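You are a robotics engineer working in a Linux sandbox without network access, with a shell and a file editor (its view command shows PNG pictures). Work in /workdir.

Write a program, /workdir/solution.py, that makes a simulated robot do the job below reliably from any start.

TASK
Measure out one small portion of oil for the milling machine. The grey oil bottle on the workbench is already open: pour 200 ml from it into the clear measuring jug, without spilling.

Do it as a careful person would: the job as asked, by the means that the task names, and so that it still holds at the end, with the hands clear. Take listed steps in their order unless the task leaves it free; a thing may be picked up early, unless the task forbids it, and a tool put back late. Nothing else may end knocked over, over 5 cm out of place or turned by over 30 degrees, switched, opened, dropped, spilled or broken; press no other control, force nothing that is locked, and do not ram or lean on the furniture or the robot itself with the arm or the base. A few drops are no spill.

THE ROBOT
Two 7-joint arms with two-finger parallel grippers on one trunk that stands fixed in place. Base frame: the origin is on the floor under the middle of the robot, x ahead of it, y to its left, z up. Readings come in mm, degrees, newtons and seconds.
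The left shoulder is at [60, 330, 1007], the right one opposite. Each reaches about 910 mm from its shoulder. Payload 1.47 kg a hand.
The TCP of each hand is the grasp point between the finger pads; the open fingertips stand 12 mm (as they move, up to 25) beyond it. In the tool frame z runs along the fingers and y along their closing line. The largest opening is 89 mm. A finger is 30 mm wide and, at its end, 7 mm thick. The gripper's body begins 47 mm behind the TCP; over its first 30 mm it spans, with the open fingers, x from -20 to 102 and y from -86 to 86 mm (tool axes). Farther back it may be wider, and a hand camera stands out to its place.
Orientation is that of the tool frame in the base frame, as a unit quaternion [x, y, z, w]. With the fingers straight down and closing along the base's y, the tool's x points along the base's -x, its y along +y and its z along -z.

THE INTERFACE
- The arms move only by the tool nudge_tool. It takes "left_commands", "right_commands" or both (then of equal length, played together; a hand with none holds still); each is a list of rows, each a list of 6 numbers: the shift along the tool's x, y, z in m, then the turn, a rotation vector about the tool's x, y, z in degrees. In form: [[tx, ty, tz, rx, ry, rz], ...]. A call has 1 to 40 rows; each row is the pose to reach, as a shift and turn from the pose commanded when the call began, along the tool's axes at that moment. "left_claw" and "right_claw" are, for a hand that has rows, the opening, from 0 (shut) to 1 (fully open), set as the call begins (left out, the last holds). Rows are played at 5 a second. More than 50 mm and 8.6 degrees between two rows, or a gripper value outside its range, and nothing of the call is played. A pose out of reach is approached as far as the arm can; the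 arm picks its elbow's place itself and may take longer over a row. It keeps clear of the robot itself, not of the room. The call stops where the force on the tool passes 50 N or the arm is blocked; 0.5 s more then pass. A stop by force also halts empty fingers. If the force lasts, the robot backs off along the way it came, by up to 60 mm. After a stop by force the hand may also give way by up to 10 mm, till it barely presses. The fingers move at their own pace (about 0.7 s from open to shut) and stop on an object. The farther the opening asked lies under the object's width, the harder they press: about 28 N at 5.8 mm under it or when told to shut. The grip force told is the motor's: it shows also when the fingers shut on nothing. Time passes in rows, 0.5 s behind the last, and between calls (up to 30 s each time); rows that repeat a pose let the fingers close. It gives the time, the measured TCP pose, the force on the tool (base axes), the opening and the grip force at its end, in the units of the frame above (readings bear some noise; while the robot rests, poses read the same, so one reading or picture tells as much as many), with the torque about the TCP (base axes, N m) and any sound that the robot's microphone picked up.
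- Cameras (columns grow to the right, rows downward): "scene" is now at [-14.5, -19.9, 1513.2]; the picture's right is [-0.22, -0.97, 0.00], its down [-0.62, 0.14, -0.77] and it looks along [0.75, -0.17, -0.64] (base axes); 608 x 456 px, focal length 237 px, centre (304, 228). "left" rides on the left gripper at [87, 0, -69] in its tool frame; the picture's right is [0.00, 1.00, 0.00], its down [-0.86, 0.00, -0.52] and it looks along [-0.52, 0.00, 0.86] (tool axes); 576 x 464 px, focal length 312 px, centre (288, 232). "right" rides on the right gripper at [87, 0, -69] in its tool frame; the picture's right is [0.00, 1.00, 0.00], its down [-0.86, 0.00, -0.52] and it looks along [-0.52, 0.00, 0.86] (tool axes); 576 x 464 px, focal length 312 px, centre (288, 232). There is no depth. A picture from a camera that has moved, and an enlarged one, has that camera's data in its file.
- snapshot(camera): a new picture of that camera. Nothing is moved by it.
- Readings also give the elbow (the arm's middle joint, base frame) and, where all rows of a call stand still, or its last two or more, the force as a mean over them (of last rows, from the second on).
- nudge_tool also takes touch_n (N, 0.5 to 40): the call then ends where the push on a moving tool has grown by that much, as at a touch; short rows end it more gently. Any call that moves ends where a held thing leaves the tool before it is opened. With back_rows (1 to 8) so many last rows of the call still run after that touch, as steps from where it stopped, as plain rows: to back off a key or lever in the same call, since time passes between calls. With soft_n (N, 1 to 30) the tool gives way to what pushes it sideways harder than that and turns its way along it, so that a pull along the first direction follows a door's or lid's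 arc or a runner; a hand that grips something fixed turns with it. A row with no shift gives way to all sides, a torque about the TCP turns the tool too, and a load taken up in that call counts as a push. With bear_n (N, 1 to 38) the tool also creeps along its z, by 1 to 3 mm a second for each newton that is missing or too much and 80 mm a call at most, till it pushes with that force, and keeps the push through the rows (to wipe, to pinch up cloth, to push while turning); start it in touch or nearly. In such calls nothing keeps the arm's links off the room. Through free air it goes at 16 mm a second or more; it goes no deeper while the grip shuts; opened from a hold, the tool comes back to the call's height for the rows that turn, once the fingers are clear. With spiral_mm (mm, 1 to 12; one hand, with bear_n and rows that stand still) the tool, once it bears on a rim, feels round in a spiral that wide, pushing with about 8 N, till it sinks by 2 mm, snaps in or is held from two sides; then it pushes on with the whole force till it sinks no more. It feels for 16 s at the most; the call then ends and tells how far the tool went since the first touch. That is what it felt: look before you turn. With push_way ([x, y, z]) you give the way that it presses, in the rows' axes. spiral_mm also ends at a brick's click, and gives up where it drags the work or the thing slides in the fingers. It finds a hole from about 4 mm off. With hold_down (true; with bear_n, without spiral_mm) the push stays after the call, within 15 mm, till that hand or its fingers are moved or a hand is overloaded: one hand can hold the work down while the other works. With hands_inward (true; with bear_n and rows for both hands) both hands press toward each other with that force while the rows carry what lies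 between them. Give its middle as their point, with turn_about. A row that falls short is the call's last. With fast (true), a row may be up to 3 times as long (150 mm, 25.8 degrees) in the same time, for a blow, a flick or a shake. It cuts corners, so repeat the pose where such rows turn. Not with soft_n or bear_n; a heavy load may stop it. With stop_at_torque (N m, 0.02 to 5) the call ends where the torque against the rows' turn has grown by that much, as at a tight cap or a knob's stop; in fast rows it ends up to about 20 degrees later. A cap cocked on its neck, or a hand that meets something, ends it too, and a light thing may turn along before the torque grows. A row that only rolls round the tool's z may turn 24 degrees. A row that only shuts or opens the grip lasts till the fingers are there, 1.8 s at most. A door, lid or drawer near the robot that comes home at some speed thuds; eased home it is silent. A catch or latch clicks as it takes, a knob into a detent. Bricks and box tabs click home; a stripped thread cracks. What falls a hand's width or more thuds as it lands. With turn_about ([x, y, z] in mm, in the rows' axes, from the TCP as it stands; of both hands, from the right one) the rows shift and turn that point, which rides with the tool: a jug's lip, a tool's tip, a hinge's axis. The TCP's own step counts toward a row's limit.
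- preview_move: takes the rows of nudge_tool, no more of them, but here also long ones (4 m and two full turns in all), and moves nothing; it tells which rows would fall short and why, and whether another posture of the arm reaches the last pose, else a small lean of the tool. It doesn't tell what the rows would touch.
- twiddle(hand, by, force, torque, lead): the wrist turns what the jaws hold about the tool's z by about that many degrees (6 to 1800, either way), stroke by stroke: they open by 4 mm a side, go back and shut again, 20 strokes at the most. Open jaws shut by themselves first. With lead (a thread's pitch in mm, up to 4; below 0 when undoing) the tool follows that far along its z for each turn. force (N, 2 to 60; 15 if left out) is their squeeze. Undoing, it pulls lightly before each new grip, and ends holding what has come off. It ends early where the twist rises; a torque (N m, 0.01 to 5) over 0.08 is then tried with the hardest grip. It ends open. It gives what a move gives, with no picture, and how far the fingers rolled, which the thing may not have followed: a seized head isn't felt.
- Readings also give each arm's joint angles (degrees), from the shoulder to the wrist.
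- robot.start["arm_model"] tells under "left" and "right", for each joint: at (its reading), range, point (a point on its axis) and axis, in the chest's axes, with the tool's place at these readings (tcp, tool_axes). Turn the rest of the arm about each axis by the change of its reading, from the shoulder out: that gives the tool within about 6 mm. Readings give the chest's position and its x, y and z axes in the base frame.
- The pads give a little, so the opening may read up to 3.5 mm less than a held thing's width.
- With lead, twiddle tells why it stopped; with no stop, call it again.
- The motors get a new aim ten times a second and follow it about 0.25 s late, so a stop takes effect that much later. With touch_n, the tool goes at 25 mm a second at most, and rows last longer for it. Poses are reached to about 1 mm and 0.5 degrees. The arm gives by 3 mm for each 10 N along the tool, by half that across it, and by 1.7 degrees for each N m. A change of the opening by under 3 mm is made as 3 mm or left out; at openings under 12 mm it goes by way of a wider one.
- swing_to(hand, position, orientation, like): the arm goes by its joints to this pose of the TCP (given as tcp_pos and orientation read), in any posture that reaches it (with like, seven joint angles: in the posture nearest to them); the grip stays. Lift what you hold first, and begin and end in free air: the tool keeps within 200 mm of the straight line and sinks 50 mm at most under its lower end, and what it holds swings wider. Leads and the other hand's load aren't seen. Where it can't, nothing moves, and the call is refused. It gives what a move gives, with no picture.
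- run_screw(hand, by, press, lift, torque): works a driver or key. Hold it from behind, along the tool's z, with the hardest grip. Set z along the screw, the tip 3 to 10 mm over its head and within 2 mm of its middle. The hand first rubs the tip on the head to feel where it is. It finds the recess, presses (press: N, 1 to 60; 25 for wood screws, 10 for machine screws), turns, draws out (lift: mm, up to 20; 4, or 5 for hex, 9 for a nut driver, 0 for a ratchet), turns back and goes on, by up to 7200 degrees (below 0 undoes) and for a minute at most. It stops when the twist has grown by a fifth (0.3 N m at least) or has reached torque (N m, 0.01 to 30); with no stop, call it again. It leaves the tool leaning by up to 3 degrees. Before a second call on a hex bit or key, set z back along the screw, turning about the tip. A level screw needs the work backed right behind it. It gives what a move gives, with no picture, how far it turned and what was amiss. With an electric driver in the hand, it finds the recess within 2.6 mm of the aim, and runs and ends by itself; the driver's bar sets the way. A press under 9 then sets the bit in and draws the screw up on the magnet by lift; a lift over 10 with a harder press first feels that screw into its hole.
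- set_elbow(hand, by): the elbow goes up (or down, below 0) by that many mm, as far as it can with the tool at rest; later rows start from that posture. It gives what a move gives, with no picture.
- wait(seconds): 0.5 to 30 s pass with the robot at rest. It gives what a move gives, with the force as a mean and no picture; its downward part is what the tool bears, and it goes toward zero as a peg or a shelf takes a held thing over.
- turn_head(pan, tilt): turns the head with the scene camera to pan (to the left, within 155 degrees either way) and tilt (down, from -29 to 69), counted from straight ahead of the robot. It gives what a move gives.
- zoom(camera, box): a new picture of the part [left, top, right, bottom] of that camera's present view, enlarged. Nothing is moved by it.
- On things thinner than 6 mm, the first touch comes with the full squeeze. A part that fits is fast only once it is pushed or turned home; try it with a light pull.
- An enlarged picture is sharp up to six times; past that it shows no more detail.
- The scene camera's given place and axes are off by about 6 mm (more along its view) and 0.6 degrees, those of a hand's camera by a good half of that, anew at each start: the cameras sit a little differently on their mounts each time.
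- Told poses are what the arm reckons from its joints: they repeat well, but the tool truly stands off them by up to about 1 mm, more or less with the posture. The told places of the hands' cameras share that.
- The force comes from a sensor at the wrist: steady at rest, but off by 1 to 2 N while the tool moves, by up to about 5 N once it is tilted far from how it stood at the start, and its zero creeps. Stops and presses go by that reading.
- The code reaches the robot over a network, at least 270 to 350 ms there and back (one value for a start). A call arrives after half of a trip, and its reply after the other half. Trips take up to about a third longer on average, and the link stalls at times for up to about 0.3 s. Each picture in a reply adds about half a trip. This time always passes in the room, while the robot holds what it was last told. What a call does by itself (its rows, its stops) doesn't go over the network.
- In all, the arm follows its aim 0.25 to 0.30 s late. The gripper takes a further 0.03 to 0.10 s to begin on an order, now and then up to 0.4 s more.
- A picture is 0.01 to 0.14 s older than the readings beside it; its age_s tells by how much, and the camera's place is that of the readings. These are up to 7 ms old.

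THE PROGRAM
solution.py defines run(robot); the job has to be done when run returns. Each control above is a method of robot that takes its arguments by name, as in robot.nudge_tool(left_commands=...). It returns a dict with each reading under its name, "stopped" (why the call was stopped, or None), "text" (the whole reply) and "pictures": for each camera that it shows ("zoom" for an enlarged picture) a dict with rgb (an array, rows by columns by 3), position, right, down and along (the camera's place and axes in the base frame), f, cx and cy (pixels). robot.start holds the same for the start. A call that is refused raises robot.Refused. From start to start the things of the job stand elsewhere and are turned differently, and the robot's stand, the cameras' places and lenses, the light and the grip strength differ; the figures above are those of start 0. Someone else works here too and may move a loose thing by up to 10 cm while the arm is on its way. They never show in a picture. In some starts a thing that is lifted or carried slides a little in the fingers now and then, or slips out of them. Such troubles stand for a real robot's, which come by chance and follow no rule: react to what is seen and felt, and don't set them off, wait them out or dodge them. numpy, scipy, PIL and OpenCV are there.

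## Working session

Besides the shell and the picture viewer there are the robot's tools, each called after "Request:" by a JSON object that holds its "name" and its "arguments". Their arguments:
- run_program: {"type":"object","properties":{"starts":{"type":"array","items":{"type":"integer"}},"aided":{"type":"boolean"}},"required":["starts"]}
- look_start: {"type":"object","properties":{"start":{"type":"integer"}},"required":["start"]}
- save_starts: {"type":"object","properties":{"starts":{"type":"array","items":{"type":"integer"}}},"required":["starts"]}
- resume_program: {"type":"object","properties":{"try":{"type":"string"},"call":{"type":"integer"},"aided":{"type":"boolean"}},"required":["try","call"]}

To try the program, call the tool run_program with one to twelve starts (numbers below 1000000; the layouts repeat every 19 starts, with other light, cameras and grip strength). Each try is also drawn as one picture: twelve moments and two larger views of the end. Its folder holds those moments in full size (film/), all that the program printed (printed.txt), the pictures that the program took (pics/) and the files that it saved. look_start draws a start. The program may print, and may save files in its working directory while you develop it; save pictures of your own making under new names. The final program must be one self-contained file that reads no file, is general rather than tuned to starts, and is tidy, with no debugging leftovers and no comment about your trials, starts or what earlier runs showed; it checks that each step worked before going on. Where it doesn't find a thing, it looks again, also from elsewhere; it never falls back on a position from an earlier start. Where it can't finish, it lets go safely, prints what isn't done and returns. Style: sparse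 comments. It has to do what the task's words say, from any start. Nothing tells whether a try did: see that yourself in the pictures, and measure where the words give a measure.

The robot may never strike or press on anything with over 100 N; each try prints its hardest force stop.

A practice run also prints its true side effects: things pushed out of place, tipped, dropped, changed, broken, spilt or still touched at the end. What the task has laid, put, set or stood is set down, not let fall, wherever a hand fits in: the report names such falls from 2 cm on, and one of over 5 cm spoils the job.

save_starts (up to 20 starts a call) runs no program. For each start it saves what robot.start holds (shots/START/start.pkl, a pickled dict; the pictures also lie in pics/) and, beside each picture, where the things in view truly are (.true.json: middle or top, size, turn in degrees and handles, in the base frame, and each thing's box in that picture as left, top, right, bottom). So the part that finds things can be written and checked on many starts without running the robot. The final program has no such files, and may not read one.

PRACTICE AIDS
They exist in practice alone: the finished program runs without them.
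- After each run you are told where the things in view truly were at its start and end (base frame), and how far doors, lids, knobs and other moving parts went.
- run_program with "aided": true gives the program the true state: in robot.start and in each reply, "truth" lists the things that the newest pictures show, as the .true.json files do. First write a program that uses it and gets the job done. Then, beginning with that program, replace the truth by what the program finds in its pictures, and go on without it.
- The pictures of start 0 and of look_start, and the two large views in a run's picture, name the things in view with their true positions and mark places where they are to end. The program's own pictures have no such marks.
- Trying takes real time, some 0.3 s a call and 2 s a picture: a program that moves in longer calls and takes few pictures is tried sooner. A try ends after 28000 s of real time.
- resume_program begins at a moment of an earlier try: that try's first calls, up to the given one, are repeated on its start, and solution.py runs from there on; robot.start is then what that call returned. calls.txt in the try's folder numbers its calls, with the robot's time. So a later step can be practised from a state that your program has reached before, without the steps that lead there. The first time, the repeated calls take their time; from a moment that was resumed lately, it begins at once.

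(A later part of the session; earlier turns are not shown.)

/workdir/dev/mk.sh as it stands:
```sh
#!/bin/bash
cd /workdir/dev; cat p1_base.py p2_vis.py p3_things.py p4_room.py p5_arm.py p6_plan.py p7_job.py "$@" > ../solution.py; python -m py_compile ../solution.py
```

```bash
cd /workdir/runs; grep -E "FAULT|setback|track|taken|^survey|final|TRUTH" 047_start113/log.txt | cut -c1-170 | head -70
```

```text
   TRUTH way oil bottle ([641.0, 25.0, 991.0], -82.0, 0)
   TRUTH measuring jug ([798.0, 104.0, 954.0], -91.0, 2)
survey 5.03 879.61 590.0 490.0 [641.2 22.9 879.6 y98.7 t0.0] [797.7 118.7 883.2 y0.6 t1.9]
FAULT bottle
setback the bottle isn't where it was
survey 5.23 879.7 600.0 490.0 [641.6 23.1 879.7 y98.4 t0.0] [796.2 118.3 884.6 y0.5 t1.9]
 track 61 [16. -7.  1.] 0.53 [641.3  30.5 997.1] ([641.0, 32.0, 992.0], -79.0, 0)
   TRUTH way oil bottle ([641.0, 32.0, 991.0], -79.0, 0)
setback the bottle has slipped in the fingers
survey 5.58 879.37 590.0 490.0 [642.4 30.1 879.4 y101.8 t0.0] [797.7 118.9 883.7 y0.5 t2.0]
   TRUTH way oil bottle ([642.0, 31.0, 991.0], -76.0, 0)
 track 102 [-3.  0.  0.] 0.53 [ 642.3   30.1 1015.6] ([642.0, 31.0, 1013.0], -75.0, 0)
taken left side 180
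FAULT jug
 track 107 [-3.  0.  0.] 0.48 [ 616.8  170.  1015.8] ([616.0, 170.0, 1014.0], -48.0, 0)
setback the jug isn't where it was
 track 113 [-2.  0.  0.] 0.45 [ 726.1  257.9 1015. ] ([725.0, 258.0, 1014.0], -24.0, 0)
 track 117 [-1.  0.  0.] 0.47 [ 854.2  269.6 1015.5] ([853.0, 270.0, 1015.0], -22.0, 0)
 track 121 [-3. -1.  0.] 0.47 [ 835.7  208.4 1124. ] ([836.0, 210.0, 1122.0], -21.0, 45)
FAULT slip0
 track 124 [11.  1. -1.] 0.5 [ 856.6  268.8 1003.2] ([856.0, 270.0, 1002.0], -21.0, 2)
   TRUTH way oil bottle ([851.0, 270.0, 995.0], -21.0, 1)
setback the bottle has slipped in the fingers
survey 4.89 879.6 590.0 490.0 [854.8 268.5 879.6 y159.6 t0.0] [797.0 118.4 883.2 y0.7 t1.9]
   TRUTH way oil bottle ([855.0, 268.0, 995.0], -21.0, 2)
   TRUTH way oil bottle ([855.0, 270.0, 995.0], -21.0, 2)
 track 165 [19. -3. -2.] 0.46 [856.6 269.8 994.5] ([855.0, 270.0, 996.0], -20.0, 2)
   TRUTH way oil bottle ([852.0, 272.0, 995.0], -20.0, 0)
setback the bottle has slipped in the fingers
survey 4.91 879.65 590.0 490.0 [856.0 270.0 879.7 y161.0 t0.0] [796.9 118.3 883.1 y0.7 t2.0]
   TRUTH way oil bottle ([854.0, 272.0, 995.0], -20.0, 1)
 track 206 [-2. -1.  0.] 0.44 [ 855.9  270.1 1014.9] ([854.0, 271.0, 1016.0], -20.0, 1)
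taken left side 180
 track 210 [-2. -1.  0.] 0.48 [ 849.1  267.6 1020.6] ([847.0, 268.0, 1022.0], -21.0, 1)
 track 214 [-5. -1.  0.] 0.47 [ 829.4  205.6 1128.2] ([828.0, 208.0, 1127.0], -21.0, 45)
 track 245 [-5. -1.  0.] 0.48 [ 830.   208.6 1126.7] ([828.0, 210.0, 1125.0], -20.0, 45)
FAULT slip1
 track 248 [ 1. -2.  0.] 0.47 [ 848.5  268.3 1015.6] ([847.0, 269.0, 1016.0], -21.0, 1)
   TRUTH way oil bottle ([846.0, 269.0, 995.0], -21.0, 1)
setback the bottle has slipped in the fingers
survey 5.53 879.53 590.0 490.0 [850.3 268.0 879.5 y158.8 t0.0] [797.6 119.2 882.4 y1.2 t1.4]
 track 289 [-3.  2.  1.] 0.5 [ 848.6  266.1 1016.4] ([847.0, 267.0, 1017.0], -21.0, 2)
taken left side 180
 track 293 [-3.  0. -6.] 0.5 [ 723.1  263.  1011.4] ([722.0, 264.0, 1010.0], -28.0, 6)
 track 297 [-4.  0. -6.] 0.52 [ 636.6  152.2 1015.2] ([636.0, 153.0, 1013.0], -51.0, 0)
 track 302 [-4.  0. -6.] 0.49 [ 643.5   23.7 1013.4] ([643.0, 24.0, 1011.0], -77.0, 1)
   TRUTH way oil bottle ([643.0, 25.0, 991.0], -77.0, 0)
final 204.14
```

```bash
cd /workdir/dev; ./mk.sh hooks.py; ls ../runs/046_start113/pics | tail -8; sed -n 1,3p ../runs/046_start113/calls.txt | cut -c1-200; grep -n wait ../runs/046_start113/calls.txt | cut -c1-160; cat u.py | head -30
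```

```text
119_zoom.json
119_zoom.png
126_left.json
126_left.png
127_zoom.json
127_zoom.png
129_zoom.json
129_zoom.png
1 3.3 s swing_to
2 7.0 s swing_to
3 8.3 s nudge_tool
32:32 43.0 s wait
35:35 49.3 s wait
79:79 102.1 s wait
import json,numpy as np,cv2
from PIL import Image
np.set_printoptions(precision=1,suppress=True,linewidth=160)
def load(p):
    p=p.replace('.png','')
    d=json.load(open(p+'.json'));d={k:(np.array(v,float) if isinstance(v,list) else v) for k,v in d.items()}
    d['rgb']=np.array(Image.open(p+'.png').convert('RGB'));return d
def ray(pic,u,v):
    return pic['along']+pic['right']*(u-pic['cx'])/pic['f']+pic['down']*(v-pic['cy'])/pic['f']
def onz(pic,u,v,z):
    r=ray(pic,u,v);return pic['position']+r*(z-pic['position'][2])/r[2]
def project(pic, P):
    d = np.asarray(P, float) - pic['position']
    z = d @ np.array(pic['along'])
    return np.stack([pic['cx'] + pic['f'] * (d @ np.array(pic['right'])) / z, pic['cy'] + pic['f'] * (d @ np.array(pic['down'])) / z], -1)
def montage(ims,out,cols=3,labels=None,scale=1):
    ims=[np.array(Image.open(i).convert('RGB')) if isinstance(i,str) else i for i in ims]
    ims=[np.dstack([i]*3) if i.ndim==2 else i for i in ims]
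    if scale!=1: ims=[cv2.resize(i,None,fx=scale,fy=scale,interpolation=cv2.INTER_AREA if scale<1 else cv2.INTER_CUBIC) for i in ims]
    h=max(i.shape[0] for i in ims);w=max(i.shape[1] for i in ims)
    W=np.zeros((h*((len(ims)+cols-1)//cols),w*min(cols,len(ims)),3),np.uint8)
    for k,i in enumerate(ims):
        i=np.ascontiguousarray(i).copy()
        if labels: cv2.putText(i,str(labels[k]),(4,16),0,0.55,(255,0,0),2)
        W[h*(k//cols):h*(k//cols)+i.shape[0],w*(k%cols):w*(k%cols)+i.shape[1]]=i
    Image.fromarray(W).save(out)
```

Request:
{"name": "run_program", "arguments": {"starts": [123,125,126,127,128,129,130,131,132,133,134,135]}}

```text
start 123: the program ran to its end; ended at 566 s after 401 calls; force stops 0; side effects: spilled 5 ml, which were soaked up; picture: runs/048_start123/film.png
truly, at the start (base frame, mm): way oil bottle middle [539.0, -13.0, 991.0], turned 115.0 degrees; measuring jug middle [698.0, 204.0, 954.0], turned -91.0 degrees
truly, at the end (base frame, mm): way oil bottle middle [540.0, -12.0, 991.0], turned 117.0 degrees; measuring jug middle [697.0, 209.0, 953.0], turned -92.0 degrees; deburring stone middle [610.0, -390.0, 892.0], turned 0.0 degrees; job card middle [600.0, -200.0, 881.0], turned -90.0 degrees; microfibre cloth middle [705.0, 424.0, 884.0], its own corners [[535.0, 587.0, 884.0], [555.0, 337.0, 883.0], [853.0, 255.0, 883.0], [859.0, 579.0, 883.0]], 93% lying open; parts scale tare button middle [584.0, -655.0, 899.0], slid to -0.0 (shut 0.0, open 2.0)
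truly, parts that move: parts scale tare button slides from 0 (shut) to 2 (open) mm: -0 at the start, -0 to -0 on the way, -0 at the end; spray button slides from 0 (shut) to 4 (open) mm: -0 at the start, -0 to -0 on the way, -0 at the end; left workbench drawer slides from 0 (shut) to 465 (open) mm: 0 at the start, 0 to 0 on the way, 0 at the end
Setback: the bottle has slipped in the fingers.
Setback: the bottle has slipped in the fingers.
Setback: the bottle has slipped in the fingers.
Setback: it found no way there; nothing moved.
Setback: the bottle has slipped in the fingers.
Setback: the bottle has slipped in the fingers.
Done: about 195 ml of oil are in the jug.

start 125: the program ran to its end; ended at 158 s after 118 calls; force stops 0; side effects: none; picture: runs/048_start125/film.png
truly, at the start (base frame, mm): way oil bottle middle [591.0, -120.0, 991.0], turned 100.0 degrees; measuring jug middle [748.0, 154.0, 954.0], turned -91.0 degrees
truly, at the end (base frame, mm): way oil bottle middle [593.0, -119.0, 991.0], turned 101.0 degrees; measuring jug middle [748.0, 155.0, 953.0], turned -90.0 degrees; deburring stone middle [660.0, -440.0, 892.0], turned 0.0 degrees; job card middle [650.0, -250.0, 881.0], turned -90.0 degrees
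truly, parts that move: spray button slides from 0 (shut) to 4 (open) mm: -0 at the start, -0 to -0 on the way, -0 at the end; left workbench drawer slides from 0 (shut) to 465 (open) mm: 0 at the start, 0 to 0 on the way, 0 at the end
Done: about 196 ml of oil are in the jug.

start 126: the program ran to its end; ended at 146 s after 108 calls; force stops 0; side effects: none; picture: runs/048_start126/film.png
truly, at the start (base frame, mm): way oil bottle middle [541.0, -59.0, 991.0], turned -70.0 degrees; measuring jug middle [698.0, 104.0, 954.0], turned -91.0 degrees
truly, at the end (base frame, mm): way oil bottle middle [540.0, -60.0, 991.0], turned -70.0 degrees; measuring jug middle [698.0, 105.0, 953.0], turned -90.0 degrees; deburring stone middle [610.0, -490.0, 892.0], turned 0.0 degrees; job card middle [600.0, -300.0, 881.0], turned -90.0 degrees; microfibre cloth middle [700.0, 319.0, 883.0], its own corners [[536.0, 488.0, 884.0], [534.0, 165.0, 883.0], [854.0, 155.0, 883.0], [859.0, 479.0, 883.0]], 100% lying open
truly, parts that move: spray button slides from 0 (shut) to 4 (open) mm: -0 at the start, -0 to -0 on the way, -0 at the end; left workbench drawer slides from 0 (shut) to 465 (open) mm: 0 at the start, 0 to 0 on the way, 0 at the end
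Done: about 197 ml of oil are in the jug.

start 127: the program ran to its end; ended at 290 s after 233 calls; force stops 0; side effects: none; picture: runs/048_start127/film.png
truly, at the start (base frame, mm): way oil bottle middle [783.0, -311.0, 991.0], turned 97.0 degrees; measuring jug middle [798.0, 104.0, 954.0], turned -91.0 degrees
truly, at the end (base frame, mm): way oil bottle middle [785.0, -312.0, 991.0], turned 97.0 degrees; measuring jug middle [798.0, 105.0, 953.0], turned -90.0 degrees; deburring stone middle [710.0, -490.0, 892.0], turned 0.0 degrees; job card middle [700.0, -300.0, 881.0], turned -90.0 degrees
truly, parts that move: spray button slides from 0 (shut) to 4 (open) mm: -0 at the start, -0 to -0 on the way, -0 at the end; spray bottle trigger turns from 0 (shut) to 20 (open) degrees: -0 at the start, -0 to -0 on the way, -0 at the end; left workbench drawer slides from 0 (shut) to 465 (open) mm: 0 at the start, 0 to 0 on the way, 0 at the end
Setback: the right arm was held up (stopped in row 9 (right hand): the held thing left the tool; the commanded pose is now the measured one).
Done: about 195 ml of oil are in the jug.

start 128: the program ran to its end; ended at 248 s after 186 calls; force stops 0; side effects: none; picture: runs/048_start128/film.png
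truly, at the start (base frame, mm): way oil bottle middle [739.0, -17.0, 991.0], turned 47.0 degrees; measuring jug middle [798.0, 154.0, 954.0], turned -91.0 degrees
truly, at the end (base frame, mm): way oil bottle middle [741.0, -18.0, 991.0], turned 51.0 degrees; measuring jug middle [798.0, 155.0, 953.0], turned -90.0 degrees; deburring stone middle [710.0, -440.0, 892.0], turned 0.0 degrees
truly, parts that move: spray button slides from 0 (shut) to 4 (open) mm: -0 at the start, -0 to -0 on the way, -0 at the end; left workbench drawer slides from 0 (shut) to 465 (open) mm: 0 at the start, 0 to 0 on the way, 0 at the end; spray bottle trigger turns from 0 (shut) to 20 (open) degrees: -0 at the start, -0 to -0 on the way, -0 at the end
Done: about 199 ml of oil are in the jug.

start 129: the program ran to its end; ended at 210 s after 157 calls; force stops 0; side effects: none; picture: runs/048_start129/film.png
truly, at the start (base frame, mm): way oil bottle middle [657.0, 17.0, 991.0], turned -53.0 degrees; measuring jug middle [798.0, 104.0, 954.0], turned -91.0 degrees
truly, at the end (base frame, mm): way oil bottle middle [655.0, 18.0, 991.0], turned -52.0 degrees; measuring jug middle [798.0, 105.0, 953.0], turned -90.0 degrees; deburring stone middle [710.0, -490.0, 892.0], turned 0.0 degrees; job card middle [700.0, -300.0, 881.0], turned -90.0 degrees
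truly, parts that move: spray button slides from 0 (shut) to 4 (open) mm: -0 at the start, -0 to -0 on the way, -0 at the end; left workbench drawer slides from 0 (shut) to 465 (open) mm: 0 at the start, 0 to 0 on the way, 0 at the end
Setback: the bottle has slipped in the fingers.
Done: about 201 ml of oil are in the jug.

start 130: the program ran to its end; ended at 353 s after 256 calls; force stops 0; side effects: none; picture: runs/048_start130/film.png
truly, at the start (base frame, mm): way oil bottle middle [721.0, -121.0, 991.0], turned 108.0 degrees; measuring jug middle [748.0, 154.0, 954.0], turned -91.0 degrees
truly, at the end (base frame, mm): way oil bottle middle [722.0, -120.0, 991.0], turned 107.0 degrees; measuring jug middle [748.0, 155.0, 953.0], turned -90.0 degrees; deburring stone middle [660.0, -440.0, 892.0], turned 0.0 degrees; job card middle [650.0, -250.0, 881.0], turned -90.0 degrees
truly, parts that move: spray button slides from 0 (shut) to 4 (open) mm: -0 at the start, -0 to -0 on the way, -0 at the end; left workbench drawer slides from 0 (shut) to 465 (open) mm: 0 at the start, 0 to 0 on the way, 0 at the end; spray bottle trigger turns from 0 (shut) to 20 (open) degrees: -0 at the start, -0 to -0 on the way, -0 at the end
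Setback: the bottle didn't come up.
Setback: the bottle has slipped in the fingers.
Done: about 197 ml of oil are in the jug.

start 131: the program ran to its end; ended at 255 s after 197 calls; force stops 0; side effects: none; picture: runs/048_start131/film.png
truly, at the start (base frame, mm): way oil bottle middle [634.0, -118.0, 991.0], turned -66.0 degrees; measuring jug middle [648.0, 104.0, 954.0], turned -91.0 degrees; job card middle [550.0, -300.0, 881.0], turned -90.0 degrees; spray button middle [750.0, -130.0, 1051.0], slid to -0.0 (shut 0.0, open 4.0)
truly, at the end (base frame, mm): way oil bottle middle [635.0, -118.0, 991.0], turned -66.0 degrees; measuring jug middle [648.0, 105.0, 953.0], turned -90.0 degrees; deburring stone middle [560.0, -490.0, 892.0], turned 0.0 degrees; job card middle [550.0, -300.0, 881.0], turned -90.0 degrees; microfibre cloth middle [650.0, 319.0, 883.0], its own corners [[486.0, 488.0, 884.0], [484.0, 165.0, 883.0], [804.0, 155.0, 883.0], [809.0, 479.0, 883.0]], 100% lying open; rubber stamp middle [730.0, -330.0, 919.0], turned -90.0 degrees; spray button middle [750.0, -130.0, 1051.0], slid to -0.0 (shut 0.0, open 4.0)
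truly, parts that move: spray button slides from 0 (shut) to 4 (open) mm: -0 at the start, -0 to -0 on the way, -0 at the end; left workbench drawer slides from 0 (shut) to 465 (open) mm: 0 at the start, 0 to 0 on the way, 0 at the end
Setback: the bottle has slipped in the fingers.
Done: about 199 ml of oil are in the jug.

start 132: the program ran to its end; ended at 150 s after 112 calls; force stops 0; side effects: none; picture: runs/048_start132/film.png
truly, at the start (base frame, mm): way oil bottle middle [641.0, 25.0, 991.0], turned -82.0 degrees; measuring jug middle [798.0, 104.0, 954.0], turned -91.0 degrees
truly, at the end (base frame, mm): way oil bottle middle [643.0, 22.0, 991.0], turned -83.0 degrees; measuring jug middle [798.0, 105.0, 953.0], turned -90.0 degrees; deburring stone middle [710.0, -490.0, 892.0], turned 0.0 degrees; job card middle [700.0, -300.0, 881.0], turned -90.0 degrees
truly, parts that move: spray button slides from 0 (shut) to 4 (open) mm: -0 at the start, -0 to -0 on the way, -0 at the end; left workbench drawer slides from 0 (shut) to 465 (open) mm: 0 at the start, 0 to 0 on the way, 0 at the end
Done: about 197 ml of oil are in the jug.

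start 133: the program ran to its end; ended at 151 s after 119 calls; force stops 0; side effects: none; picture: runs/048_start133/film.png
truly, at the start (base frame, mm): way oil bottle middle [645.0, -163.0, 991.0], turned -64.0 degrees; measuring jug middle [798.0, 54.0, 954.0], turned -91.0 degrees
truly, at the end (base frame, mm): way oil bottle middle [643.0, -161.0, 991.0], turned -63.0 degrees; measuring jug middle [798.0, 55.0, 953.0], turned -90.0 degrees; job card middle [700.0, -350.0, 881.0], turned -90.0 degrees; deburring stone middle [710.0, -540.0, 892.0], turned 0.0 degrees
truly, parts that move: spray button slides from 0 (shut) to 4 (open) mm: -0 at the start, -0 to -0 on the way, -0 at the end; left workbench drawer slides from 0 (shut) to 465 (open) mm: 0 at the start, 0 to 0 on the way, 0 at the end
Done: about 199 ml of oil are in the jug.

start 134: the program ran to its end; ended at 164 s after 122 calls; force stops 0; side effects: none; picture: runs/048_start134/film.png
truly, at the start (base frame, mm): way oil bottle middle [561.0, -144.0, 991.0], turned -43.0 degrees; measuring jug middle [698.0, 104.0, 954.0], turned -91.0 degrees
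truly, at the end (base frame, mm): way oil bottle middle [562.0, -144.0, 991.0], turned -43.0 degrees; measuring jug middle [698.0, 105.0, 953.0], turned -90.0 degrees; deburring stone middle [610.0, -490.0, 892.0], turned 0.0 degrees; job card middle [600.0, -300.0, 881.0], turned -90.0 degrees; microfibre cloth middle [700.0, 319.0, 883.0], its own corners [[536.0, 488.0, 884.0], [534.0, 165.0, 883.0], [854.0, 155.0, 883.0], [859.0, 479.0, 883.0]], 100% lying open
truly, parts that move: spray button slides from 0 (shut) to 4 (open) mm: -0 at the start, -0 to -0 on the way, -0 at the end; left workbench drawer slides from 0 (shut) to 465 (open) mm: 0 at the start, 0 to 0 on the way, 0 at the end
Done: about 206 ml of oil are in the jug.

start 135: the program ran to its end; ended at 261 s after 195 calls; force stops 0; side effects: none; picture: runs/048_start135/film.png
truly, at the start (base frame, mm): way oil bottle middle [838.0, -241.0, 991.0], turned -5.0 degrees; measuring jug middle [698.0, 104.0, 954.0], turned -91.0 degrees
truly, at the end (base frame, mm): way oil bottle middle [842.0, -242.0, 991.0], turned -7.0 degrees; measuring jug middle [698.0, 105.0, 953.0], turned -90.0 degrees; deburring stone middle [610.0, -490.0, 892.0], turned 0.0 degrees; job card middle [600.0, -300.0, 881.0], turned -90.0 degrees; microfibre cloth middle [700.0, 319.0, 883.0], its own corners [[536.0, 488.0, 884.0], [534.0, 165.0, 883.0], [854.0, 155.0, 883.0], [859.0, 479.0, 883.0]], 100% lying open
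truly, parts that move: spray button slides from 0 (shut) to 4 (open) mm: -0 at the start, -0 to -0 on the way, -0 at the end; spray bottle trigger turns from 0 (shut) to 20 (open) degrees: -0 at the start, -0 to -0 on the way, -0 at the end; left workbench drawer slides from 0 (shut) to 465 (open) mm: 0 at the start, 0 to 0 on the way, 0 at the end
Done: about 198 ml of oil are in the jug.
```

```bash
cd /workdir/runs; grep -E "setback|track|taken|^survey|final|TRUTH|dose|left [0-9]|transfer|landing" 048_start123/log.txt | cut -c1-150 | head -120
```

```text
  #2 swing_to left 0 6.9 [ 479.5  320.1 1249.9] [ 12 -45  -9 134   0  36  -8] F [-1.8  0.5 -2. ] M [-0.09, -0.39, -0.02] 88.8  
survey 5.18 879.72 500.0 600.0 [540.6 -12.2 879.7 y115.8 t0.0] [697.9 220.8 883.3 y0.2 t1.6]
  #20 swing_to left 0 34.6 [ 484.   105.4 1127.8] [ -1   0  -3 128 -89 -64  54] F [-3.6  2.  -2.5] M [-0.44, -0.3, 0.34] 88.8  
  #23 nudge_tool left 4 37.9 [479.3 103.8 997.4] [ -1  14  -2 142 -73 -67  23] F [-3.5  2.3 -3. ] M [-0.49, -0.33, 0.33] 88.8  
  #26 nudge_tool left 2 40.5 [503.6  55.9 983.9] [  4  19   2 138 -65 -63  21] F [-3.7  1.9 -3.2] M [-0.5, -0.35, 0.35] 88.8  
  #29 nudge_tool left 4 43.4 [529.1   8.8 969.7] [  5  26   7 131 -59 -58  19] F [-3.3  2.  -2.9] M [-0.47, -0.31, 0.31] 88.8  
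  #33 nudge_tool left 5 48.9 [528.6   8.8 969.8] [  6  26   7 131 -58 -59  18] F [-3.7  1.9 -2.5] M [-0.24, -0.37, 0.35] 57.3  
  #34 nudge_tool left 5 50.8 [528.9   9.  991.6] [  5  23   8 130 -61 -57  22] F [-3.5  1.8 -9.7] M [-0.31, -0.25, 0.33] 57.3  
 track 36 [-1.  0.  0.] 0.5 [ 539.8  -12.5 1013.8] None
taken left side 180
  #39 nudge_tool left 10 58.7 [ 544.3   95.4 1000.7] [ 12   9   7 152 -15 -56   4] F [-2.9  1.  -9.7] M [-0.18, -0.31, 0.09] 57.3  
 track 40 [-1.  0.  0.] 0.49 [ 564.6   82.6 1023.2] None
  #43 nudge_tool left 10 64.8 [ 522.7  252.9 1015.6] [ -6   2 -10 156 -52 -61  18] F [-3.9 -0.5 -0.1] M [-0.34, -0.46, 0.04] 57.5  
 track 44 [44.  1.  1.] 0.48 [544.9 240.4 993.6] None
  #46 nudge_tool left 14 67.9 [ 522.8  252.8 1015.6] [ -6   2 -10 156 -52 -61  18] F [-3.1  0.1 -2.8] M [-0.25, -0.45, 0.07] 57.5 stopped in row 3 (le
  #47 nudge_tool left 5 70.2 [ 522.8  254.  1015.6] [ -6   2 -10 156 -53 -60  18] F [-3.   1.  -2.9] M [-0.25, -0.48, 0.09] 88.8  
  #48 nudge_tool left 4 71.9 [ 430.   306.1 1044.9] [-18 -16 -21 165 -81 -61  30] F [-3.   0.9 -3. ] M [-0.26, -0.49, 0.1] 88.8  
  #49 nudge_tool left 5 73.9 [ 430.7  305.  1174.8] [ -19  -30  -16  143 -101  -56   72] F [-2.9  0.8 -2.8] M [-0.24, -0.46, 0.1] 88.8  
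setback the bottle has slipped in the fingers
  #50 swing_to left 0 77.2 [ 479.6  320.2 1250.5] [ 12 -45  -9 134   0  36  -8] F [-1.5  0.1 -1.8] M [-0.04, -0.34, 0.02] 88.8  
survey 13.46 879.77 500.0 600.0 [543.5 238.3 879.8 y148.6 t0.0] [697.5 222.7 885.5 y0.7 t2.2]
  #77 swing_to left 0 117.1 [ 432.8  305.8 1145.6] [ -35  -25   -1  138 -108  -61   77] F [-2.8  0.4 -2.8] M [-0.24, -0.5, 0.15] 88.8  
  #80 nudge_tool left 4 120.2 [ 430.8  304.2 1016.3] [-32 -16  -6 161 -89 -56  39] F [-2.6  0.6 -2.7] M [-0.23, -0.48, 0.11] 88.8  
  #83 nudge_tool left 2 122.7 [472.8 278.1 992.4] [-26  -8  -1 160 -72 -52  29] F [-2.8  0.4 -2.8] M [-0.23, -0.5, 0.14] 88.8  
  #86 nudge_tool left 4 125.7 [517.4 253.3 969.7] [-21   1   5 157 -57 -51  20] F [-2.4  0.4 -2.7] M [-0.22, -0.48, 0.12] 88.8  
  #90 nudge_tool left 5 131.0 [516.9 252.7 970. ] [-20   1   5 157 -56 -51  20] F [-2.6  0.4 -2.8] M [-0.22, -0.49, 0.09] 56.8  
  #91 nudge_tool left 5 133.0 [517.  253.2 991.4] [-21  -3   4 155 -62 -48  27] F [-2.3  0.2 -6.9] M [-0.1, -0.34, 0.11] 57.3  
 track 93 [17.  1. -1.] 0.47 [544.1 237.9 995.3] None
  #95 nudge_tool left 18 138.4 [517.  253.2 991.1] [-21  -3   4 156 -60 -49  26] F [-2.2  0.2 -6. ] M [-0.11, -0.45, 0.12] 57.3 stopped in row 4 (left
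  #96 nudge_tool left 5 140.5 [517.  253.2 991.1] [-21  -3   4 156 -60 -49  26] F [-2.3  0.5 -2.8] M [-0.23, -0.48, 0.1] 88.8  
  #97 nudge_tool left 4 142.4 [ 429.9  301.5 1037.3] [-30 -21  -7 159 -92 -54  47] F [-2.6  0.3 -2.7] M [-0.2, -0.48, 0.14] 88.8  
  #98 nudge_tool left 5 144.4 [ 430.   301.9 1167.3] [ -32  -28   -2  135 -111  -59   85] F [-2.6  0.6 -2.8] M [-0.23, -0.5, 0.11] 88.8  
setback the bottle has slipped in the fingers
  #99 swing_to left 0 147.8 [ 479.4  319.8 1250.2] [ 12 -45  -9 134   0  35  -8] F [-1.5  0.  -2.3] M [-0.04, -0.41, 0.04] 88.8  
survey 12.26 879.82 500.0 600.0 [540.6 237.5 879.8 y143.9 t0.0] [698.3 221.5 883.6 y0.6 t2.1]
  #126 swing_to left 0 187.4 [ 435.4  314.3 1127.7] [  -2  -22  -34  146 -101  -58   56] F [-3.1  0.9 -3. ] M [-0.3, -0.48, 0.18] 88.8  
  #129 nudge_tool left 4 190.3 [428.8 306.4 997.9] [  2  -2 -41 166 -78 -70  16] F [-2.8  0.7 -3.1] M [-0.27, -0.47, 0.15] 88.8  
  #132 nudge_tool left 2 193.0 [469.5 271.6 983.4] [ 11   2 -31 169 -49 -69   8] F [-2.5  1.2 -3. ] M [-0.25, -0.49, 0.02] 88.8  
  #135 nudge_tool left 4 196.2 [518.5 248.  969.6] [ 16  11 -25 161 -37 -70  10] F [-2.8  0.6 -3. ] M [-0.23, -0.5, 0.1] 88.8  
  #139 nudge_tool left 5 201.5 [518.3 248.1 969.2] [ 16  11 -25 161 -37 -70  10] F [-2.7  0.5 -3. ] M [-0.21, -0.5, 0.1] 57.3  
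  #140 nudge_tool left 5 204.1 [518.1 248.  991.1] [ 15   4 -26 161 -39 -64  11] F [ -2.6   0.3 -10. ] M [-0.16, -0.39, 0.12] 57.3  
 track 142 [19. -2.  0.] 0.47 [538.1 238.7 993.7] None
  #144 nudge_tool left 16 209.7 [518.7 248.3 990.1] [ 15   5 -25 161 -39 -65  11] F [-2.6  0.8 -7.2] M [-0.2, -0.4, 0.1] 57.3 stopped in row 4 (left h
  #145 nudge_tool left 5 212.0 [518.  248.2 990.4] [ 15   5 -25 161 -39 -65  11] F [-2.5  0.5 -3.2] M [-0.23, -0.51, 0.08] 88.8  
  #146 nudge_tool left 4 213.8 [ 421.3  293.6 1017.7] [  2 -20 -37 175 -67 -55  14] F [-2.4  0.4 -3.1] M [-0.22, -0.49, 0.1] 88.8  
  #147 nudge_tool left 5 215.7 [ 421.7  293.4 1147.8] [  -4  -40  -26  152 -102  -40   69] F [-2.4  0.9 -2.8] M [-0.23, -0.48, 0.04] 88.8  
setback the bottle has slipped in the fingers
  #149 swing_to left 0 219.4 [ 479.8  320.  1250.4] [ 12 -45  -9 134   0  36  -8] F [-1.3 -0.1 -1.9] M [-0.03, -0.33, 0.05] 88.8  
survey 13.05 879.66 500.0 600.0 [539.1 240.6 879.7 y155.7 t0.0] [698.2 222.5 884.3 y0.6 t2.3]
  #176 swing_to left 0 258.8 [ 421.6  294.  1146.1] [ -33  -35   -1  143 -108  -54   85] F [-2.4  0.4 -2.2] M [-0.16, -0.42, 0.09] 88.8  
  #179 nudge_tool left 4 261.9 [ 419.4  292.2 1016.1] [-27 -27  -8 169 -82 -48  41] F [-2.1  0.3 -2.1] M [-0.14, -0.39, 0.09] 88.8  
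  #182 nudge_tool left 2 264.7 [465.5 271.5 992.6] [-21 -16   0 168 -58 -47  26] F [-2.3  0.5 -2. ] M [-0.15, -0.4, 0.07] 88.8  
  #185 nudge_tool left 4 267.7 [510.6 251.8 969.3] [-17  -4   8 164 -39 -49  14] F [-2.2  0.2 -2.3] M [-0.14, -0.41, 0.09] 88.8  
  #189 nudge_tool left 5 273.0 [510.7 251.6 969.8] [-17  -4   8 164 -39 -49  14] F [-2.1 -0.6 -2.3] M [-0.07, -0.43, 0.06] 57.3  
  #190 nudge_tool left 5 276.3 [510.7 252.  991.6] [-17  -9   6 162 -46 -44  22] F [-2.1  0.2 -9.3] M [-0.07, -0.26, 0.08] 57.3  
 track 192 [16. -1.  0.] 0.43 [537.6 241.  996.9] None
  #194 nudge_tool left 19 282.5 [510.6 251.5 988.8] [-17  -8   7 162 -44 -46  19] F [-2.3 -0.3 -2.8] M [-0.08, -0.43, 0.07] 57.3 stopped in row 8 (lef
  #195 nudge_tool left 5 285.6 [510.7 251.6 986.8] [-17  -7   7 162 -44 -46  19] F [-2.4  0.3 -2.3] M [-0.14, -0.43, 0.09] 88.8  
  #196 nudge_tool left 4 287.4 [ 418.1  290.1 1033.1] [-23 -32 -10 168 -86 -44  49] F [-2.2  0.3 -2.5] M [-0.15, -0.44, 0.09] 88.8  
  #197 nudge_tool left 5 289.3 [ 418.5  290.8 1163.6] [ -29  -37   -2  140 -113  -51   94] F [-2.3  0.6 -2.4] M [-0.17, -0.43, 0.04] 88.8  
setback the bottle has slipped in the fingers
  #198 swing_to left 0 292.7 [ 479.9  319.9 1250.1] [ 12 -45  -9 134   0  36  -8] F [-1.6  0.  -2. ] M [-0.04, -0.37, 0.04] 88.8  
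survey 13.12 879.88 500.0 600.0 [536.1 241.1 879.9 y156.7 t0.0] [697.9 222.0 883.4 y0.7 t2.2]
  #225 swing_to left 0 332.7 [ 417.8  292.1 1146.1] [ -33  -37    0  144 -109  -53   87] F [-2.3  0.2 -2.2] M [-0.14, -0.41, 0.1] 88.8  
  #228 nudge_tool left 4 335.8 [ 417.5  293.2 1016.4] [-27 -27  -9 169 -83 -48  41] F [-2.1  0.2 -2.4] M [-0.15, -0.43, 0.09] 88.8  
  #231 nudge_tool left 2 338.4 [461.9 271.5 992.5] [-20 -17   0 170 -57 -47  26] F [-2.2  0.3 -2.2] M [-0.14, -0.4, 0.07] 88.8  
  #234 nudge_tool left 4 341.8 [508.7 252.1 969.8] [-17  -4   8 164 -38 -49  14] F [-2.2  0.3 -2.6] M [-0.16, -0.45, 0.07] 88.8  
  #238 nudge_tool left 5 347.1 [508.4 252.5 969.9] [-17  -4   8 164 -38 -49  14] F [-2.9 -1.5 -2.4] M [-0.2, -0.46, -0.01] 56.8  
  #239 nudge_tool left 5 349.1 [508.7 252.8 991.7] [-17  -9   6 163 -44 -45  20] F [-2.3  0.2 -9.5] M [-0.08, -0.28, 0.08] 56.8  
 track 241 [0. 0. 0.] 0.44 [ 536.6  241.8 1013.1] None
taken left side 180
  #245 nudge_tool left 10 359.1 [573.3 377.9 996.7] [-25   8  -6 139 -71 -50  35] F [-5.  -1.  -0.3] M [-0.32, -0.34, -0.07] 57.5  
 track 246 [23. -7.  1.] 0.45 [594.9 369.8 995.7] None
  #248 nudge_tool left 16 362.4 [574.  378.3 997. ] [-25   8  -6 139 -71 -50  35] F [-3.4 -1.7 -3.5] M [-0.35, -0.43, -0.05] 57.5 stopped in row 4 (le
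  #249 nudge_tool left 5 365.0 [573.2 378.4 997.8] [-25   8  -6 139 -71 -50  36] F [-3.7  0.5 -0.8] M [-0.14, -0.49, 0.07] 88.8  
  #250 nudge_tool left 4 366.9 [ 480.6  413.4 1043.6] [-32  -7 -14 145 -92 -54  48] F [-1.9  0.5 -2.6] M [-0.16, -0.44, 0.02] 88.8  
  #251 nudge_tool left 5 369.0 [ 481.2  412.  1174. ] [ -33  -14  -10  122 -112  -58   84] F [-2.3  0.5 -2.6] M [-0.17, -0.45, 0.04] 88.8  
setback the bottle has slipped in the fingers
  #252 swing_to left 0 372.4 [ 480.3  319.7 1249.7] [ 12 -45  -9 134   0  36  -8] F [-1.3  0.1 -2. ] M [-0.05, -0.34, 0.01] 88.8  
survey 5.03 879.69 510.0 600.0 [593.2 365.1 879.7 y154.1 t0.0] [698.9 226.2 883.1 y-0.8 t2.1]
  #271 swing_to left 0 399.9 [ 476.7  422.2 1146.2] [ -10  -10  -34  123 -113  -60   76] F [-2.4  0.7 -2.3] M [-0.18, -0.41, 0.06] 88.8  
  #274 nudge_tool left 4 402.9 [ 470.5  416.2 1015.9] [-10  -1 -39 146 -92 -60  40] F [-2.6  0.6 -2.1] M [-0.17, -0.41, 0.07] 88.8  
  #277 nudge_tool left 2 405.6 [516.8 395.1 993.1] [ -6   6 -34 144 -80 -59  35] F [-2.3  0.6 -2.3] M [-0.17, -0.41, 0.05] 88.8  
  #280 nudge_tool left 4 408.6 [562.2 375.  969.8] [ -4  14 -30 140 -71 -59  32] F [-2.4  0.8 -2.2] M [-0.19, -0.41, 0.03] 88.8  
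  #284 nudge_tool left 5 414.1 [561.9 375.6 970.2] [ -4  14 -30 140 -70 -58  32] F [-2.1  2.8 -2.1] M [-0.08, -0.42, 0.13] 57.3  
  #285 nudge_tool left 5 416.0 [561.6 374.7 989.4] [ -4  11 -30 138 -75 -56  37] F [-2.6  0.4 -8.9] M [-0.08, -0.22, 0.07] 57.3  
 track 287 [12. -1.  2.] 0.44 [ 588.3  362.8 1000.5] None
taken left side 180
  #290 nudge_tool left 8 423.4 [ 631.4  386.  1007.4] [ -4  20 -28 118 -81 -55  52] F [-2.7  0.7 -9.1] M [-0.1, -0.26, 0.08] 57.3  
 track 291 [12. -1.  2.] 0.44 [ 657.6  373.7 1017.1] None
  #294 nudge_tool left 8 428.4 [ 752.2  378.9 1009.2] [ -7  45 -26  74 -87 -58  77] F [-2.6  0.6 -8.9] M [-0.09, -0.23, 0.1] 57.3  
 track 295 [14. -1. -2.] 0.44 [ 777.8  364.3 1014.7] None
  #298 nudge_tool left 13 434.3 [ 726.4  327.  1119.5] [ 12  17 -30 110 -60 -37   8] F [-2.   0.5 -9.2] M [-0.17, -0.15, -0.02] 57.3  
 track 299 [15. -1. -2.] 0.45 [ 749.2  308.6 1124.1] None
  #302 nudge_tool left 11 439.8 [ 736.4  343.4 1084.4] [ 23  27 -40 117 -30 -52 -38] F [-2.3  0.8 -9.5] M [-0.16, -0.13, -0.06] 57.3  
dose 439.8 71.85 None 0.0 0.5
  #304 nudge_tool left 1 441.6 [ 736.5  343.5 1081.6] [ 24  28 -41 117 -28 -54 -40] F [-2.4  0.7 -9.1] M [-0.14, -0.08, -0.06] 57.3  
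dose 441.6 73.79 None 0.0 0.5
  #306 nudge_tool left 1 443.3 [ 736.8  343.5 1079.9] [ 24  29 -41 117 -27 -54 -42] F [-2.2  0.7 -9.2] M [-0.13, -0.09, -0.07] 57.3  
dose 443.3 75.37 None 0.0 0.5
  #308 nudge_tool left 1 444.9 [ 737.   343.9 1079.8] [ 24  30 -42 117 -27 -55 -43] F [-2.2  0.5 -9.6] M [-0.13, -0.13, -0.04] 57.3  
dose 444.9 76.59 None 0.0 0.5
  #310 nudge_tool left 1 446.7 [ 736.9  344.4 1079.6] [ 25  30 -42 117 -26 -55 -44] F [-2.3  0.8 -9.4] M [-0.13, -0.13, -0.08] 57.3  
dose 446.7 77.58 None 0.0 0.5
  #312 nudge_tool left 1 448.5 [ 737.1  344.5 1079.4] [ 25  30 -42 117 -25 -56 -45] F [-2.2  0.7 -9.5] M [-0.12, -0.13, -0.07] 57.3  
dose 448.5 78.57 None 0.0 0.5
  #314 nudge_tool left 1 450.4 [ 737.3  344.3 1078.4] [ 25  31 -42 117 -25 -57 -46] F [-2.1  0.7 -9.5] M [-0.12, -0.13, -0.07] 57.3  
dose 450.4 79.37 None 0.0 0.5
  #316 nudge_tool left 1 452.1 [ 736.9  344.4 1078.4] [ 25  31 -42 117 -25 -57 -46] F [-2.   0.8 -9.5] M [-0.11, -0.13, -0.08] 57.3  
dose 452.1 80.03 None 0.0 0.5
  #318 nudge_tool left 1 453.8 [ 737.1  344.6 1079.1] [ 25  31 -43 117 -24 -57 -47] F [-2.2  0.9 -9.2] M [-0.1, -0.12, -0.11] 57.3  
dose 453.8 80.7 None 0.0 0.5
  #320 nudge_tool left 1 455.5 [ 737.3  344.6 1078.5] [ 25  32 -43 117 -23 -58 -48] F [-2.2  0.7 -9.6] M [-0.09, -0.15, -0.07] 57.3  
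dose 455.5 81.36 None 1.98 0.5
  #322 nudge_tool left 1 457.3 [ 737.   344.7 1078.4] [ 26  32 -43 117 -23 -58 -49] F [-2.   0.8 -9.4] M [-0.09, -0.15, -0.09] 57.3  
dose 457.3 82.02 None 12.71 0.5
  #324 nudge_tool left 3 459.5 [ 736.8  344.2 1076.9] [ 28  35 -45 117 -20 -62 -53] F [-2.2  0.6 -9.3] M [-0.04, -0.16, -0.06] 56.8  
dose 459.5 87.59 582.85 44.92 0.58
  left 4.34
dose 459.5 87.59 582.85 66.58 0.58
```

View /workdir/runs/048_start123/film.png

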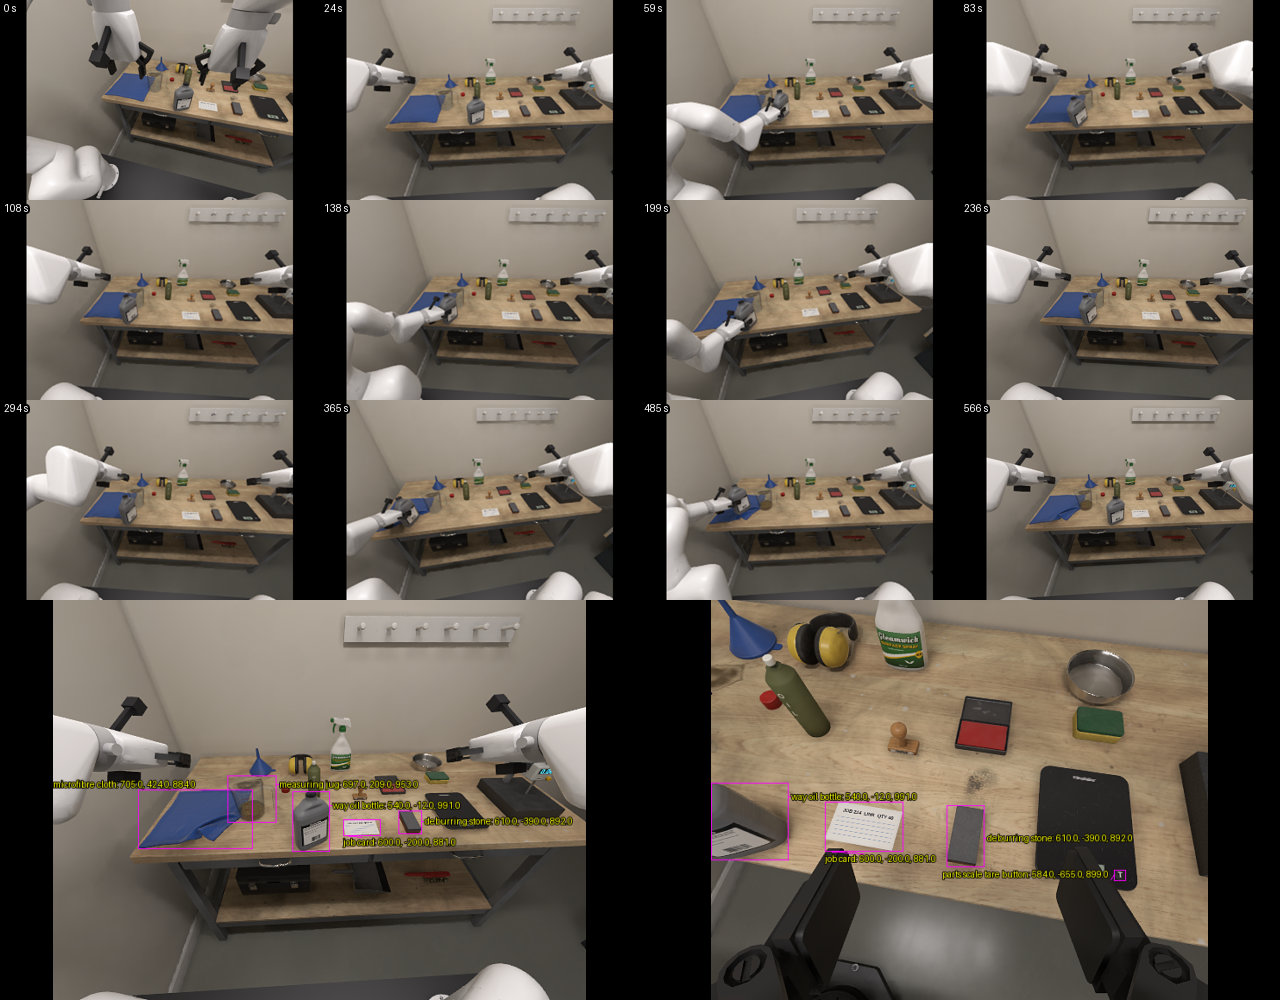

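```bash
cd /workdir/dev; python z18.py 048 | cut -c1-200; cat z18.py; grep -E "^dose|^  left|final|setback|track|landing" ../runs/048_start123/log.txt | tail -32 | cut -c1-120; grep -l "spilled" ../runs/*/*.txt 2>/dev/null | head; ls ../runs/048_start123
```

```text
048_start123 content 582.85 first 12.71 n 13 look 0.58 span 12.6 end 195.49 final 196.83 slip [44.  7.  4.] transfers 1 setbacks 5
048_start125 content 662.06 first 3.65 n 6 look 0.47 span 7.6 end 195.56 final 196.19 slip [2. 1. 5.] transfers 0 setbacks 0
048_start126 content 638.17 first 4.58 n 6 look 0.49 span 8.4 end 197.45 final 194.87 slip [2. 1. 1.] transfers 0 setbacks 0
048_start127 content 517.64 first 3.54 n 8 look 0.39 span 8.0 end 195.31 final 197.15 slip [2. 3. 2.] transfers 3 setbacks 1
048_start128 content 748.25 first 15.63 n 12 look 0.49 span 10.6 end 199.29 final 203.96 slip [3. 4. 1.] transfers 2 setbacks 2
048_start129 content 540.0 first 3.02 n 6 look 0.5 span 7.9 end 201.36 final 203.85 slip [15.  9.  5.] transfers 0 setbacks 1
048_start130 content 702.97 first 5.73 n 7 look 0.49 span 8.5 end 197.49 final 201.88 slip [19.  2.  4.] transfers 3 setbacks 2
048_start131 content 595.37 first 10.52 n 7 look 0.44 span 7.9 end 199.11 final 201.01 slip [15. 11. 15.] transfers 2 setbacks 1
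048_start132 content 656.75 first 6.25 n 8 look 0.44 span 8.6 end 196.82 final 202.34 slip [3. 3. 1.] transfers 0 setbacks 0
048_start133 content 573.4 first 5.1 n 7 look 0.44 span 7.9 end 199.12 final 196.68 slip [10.  6.  1.] transfers 0 setbacks 0
048_start134 content 591.88 first 9.17 n 6 look 0.55 span 8.1 end 206.0 final 211.34 slip [1. 1. 1.] transfers 0 setbacks 0
048_start135 content 523.43 first 7.29 n 6 look 0.55 span 8.2 end 198.39 final 202.7 slip [1. 4. 1.] transfers 2 setbacks 0
import sys,glob,re
import numpy as np
for d in sorted(x for a in sys.argv[1:] for x in glob.glob(f'/workdir/runs/{a}_*')):
    L=open(d+'/log.txt').read().split('\n')
    D=[l.split() for l in L if l.startswith('dose')]
    g=[x for x in D if x[3]=='None']; p=[x for x in D if x[3]!='None']
    sl=[np.array(re.search(r'\[(.*?)\]',l).group(1).split(),float) for l in L if l.startswith(' track')]
    mx=np.abs(sl).max(axis=0) if sl else None
    fin=[l for l in L if l.startswith('final')]
    if not p: print(d[-12:],'no pour'); continue
    print(d.split('/')[-1],'content',p[0][3],'first',g[-1][4],'n',len(p)-1,'look',p[0][5],'span %.1f'%(float(p[-1][1])-float(g[-1][1])-3),'end',p[-1][4],fin[0] if fin else '', 'slip',mx,'transfers',sum(l.startswith('transfer') for l in L),'setbacks',sum(l.startswith('setback') for l in L))
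dose 459.5 87.59 582.85 105.36 0.58
  left 5.04
dose 459.5 87.59 582.85 115.24 0.58
  left 5.05
dose 459.5 87.59 582.85 126.33 0.58
  left 4.85
dose 459.5 87.59 582.85 135.69 0.58
  left 4.58
dose 459.5 87.59 582.85 146.11 0.58
  left 4.22
dose 459.5 87.59 582.85 155.22 0.58
  left 3.74
dose 459.5 87.59 582.85 165.24 0.58
  left 2.85
dose 459.5 87.59 582.85 170.92 0.58
  left 2.32
dose 459.5 87.59 582.85 175.11 0.58
  left 2.02
dose 459.5 87.59 582.85 184.86 0.58
  left 1.44
dose 472.9 63.59 582.85 195.49 0.58
 track 342 [17.  7. -3.] 0.37 [ 756.7  305.9 1123.2] None
 track 345 [18.  5. -4.] 0.4 [ 776.1  365.6 1018. ] None
landing [589.0 362.5 879.7 y155.6 t0.0] asked [589.0 362.5 879.7 y155.6 t0.0] 0.01
 track 348 [17.  5. -4.] 0.42 [ 647.8  381.6 1017.6] None
 track 352 [17.  5. -4.] 0.44 [ 588.7  363.2 1012.7] None
 track 378 [-4. -3.  0.] 0.41 [ 584.6  358.4 1017.4] None
landing [539.7 -12.4 879.7 y117.3 t0.0] asked [539.7 -12.4 879.7 y117.3 t0.0] 0.01
 track 382 [-6. -2.  0.] 0.45 [ 554.1  309.6 1019.7] None
 track 386 [-1. -3.  0.] 0.43 [ 559.   156.5 1009.6] None
 track 391 [-1. -4.  0.] 0.49 [ 539.9  -11.6 1013.4] None
final 196.83
calls.txt
film
film.png
log.txt
pics
printed.txt
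room0.pkl
room1.pkl
room2.pkl
room4.pkl
room5.pkl
room6.pkl
solution.py
views.pkl
```

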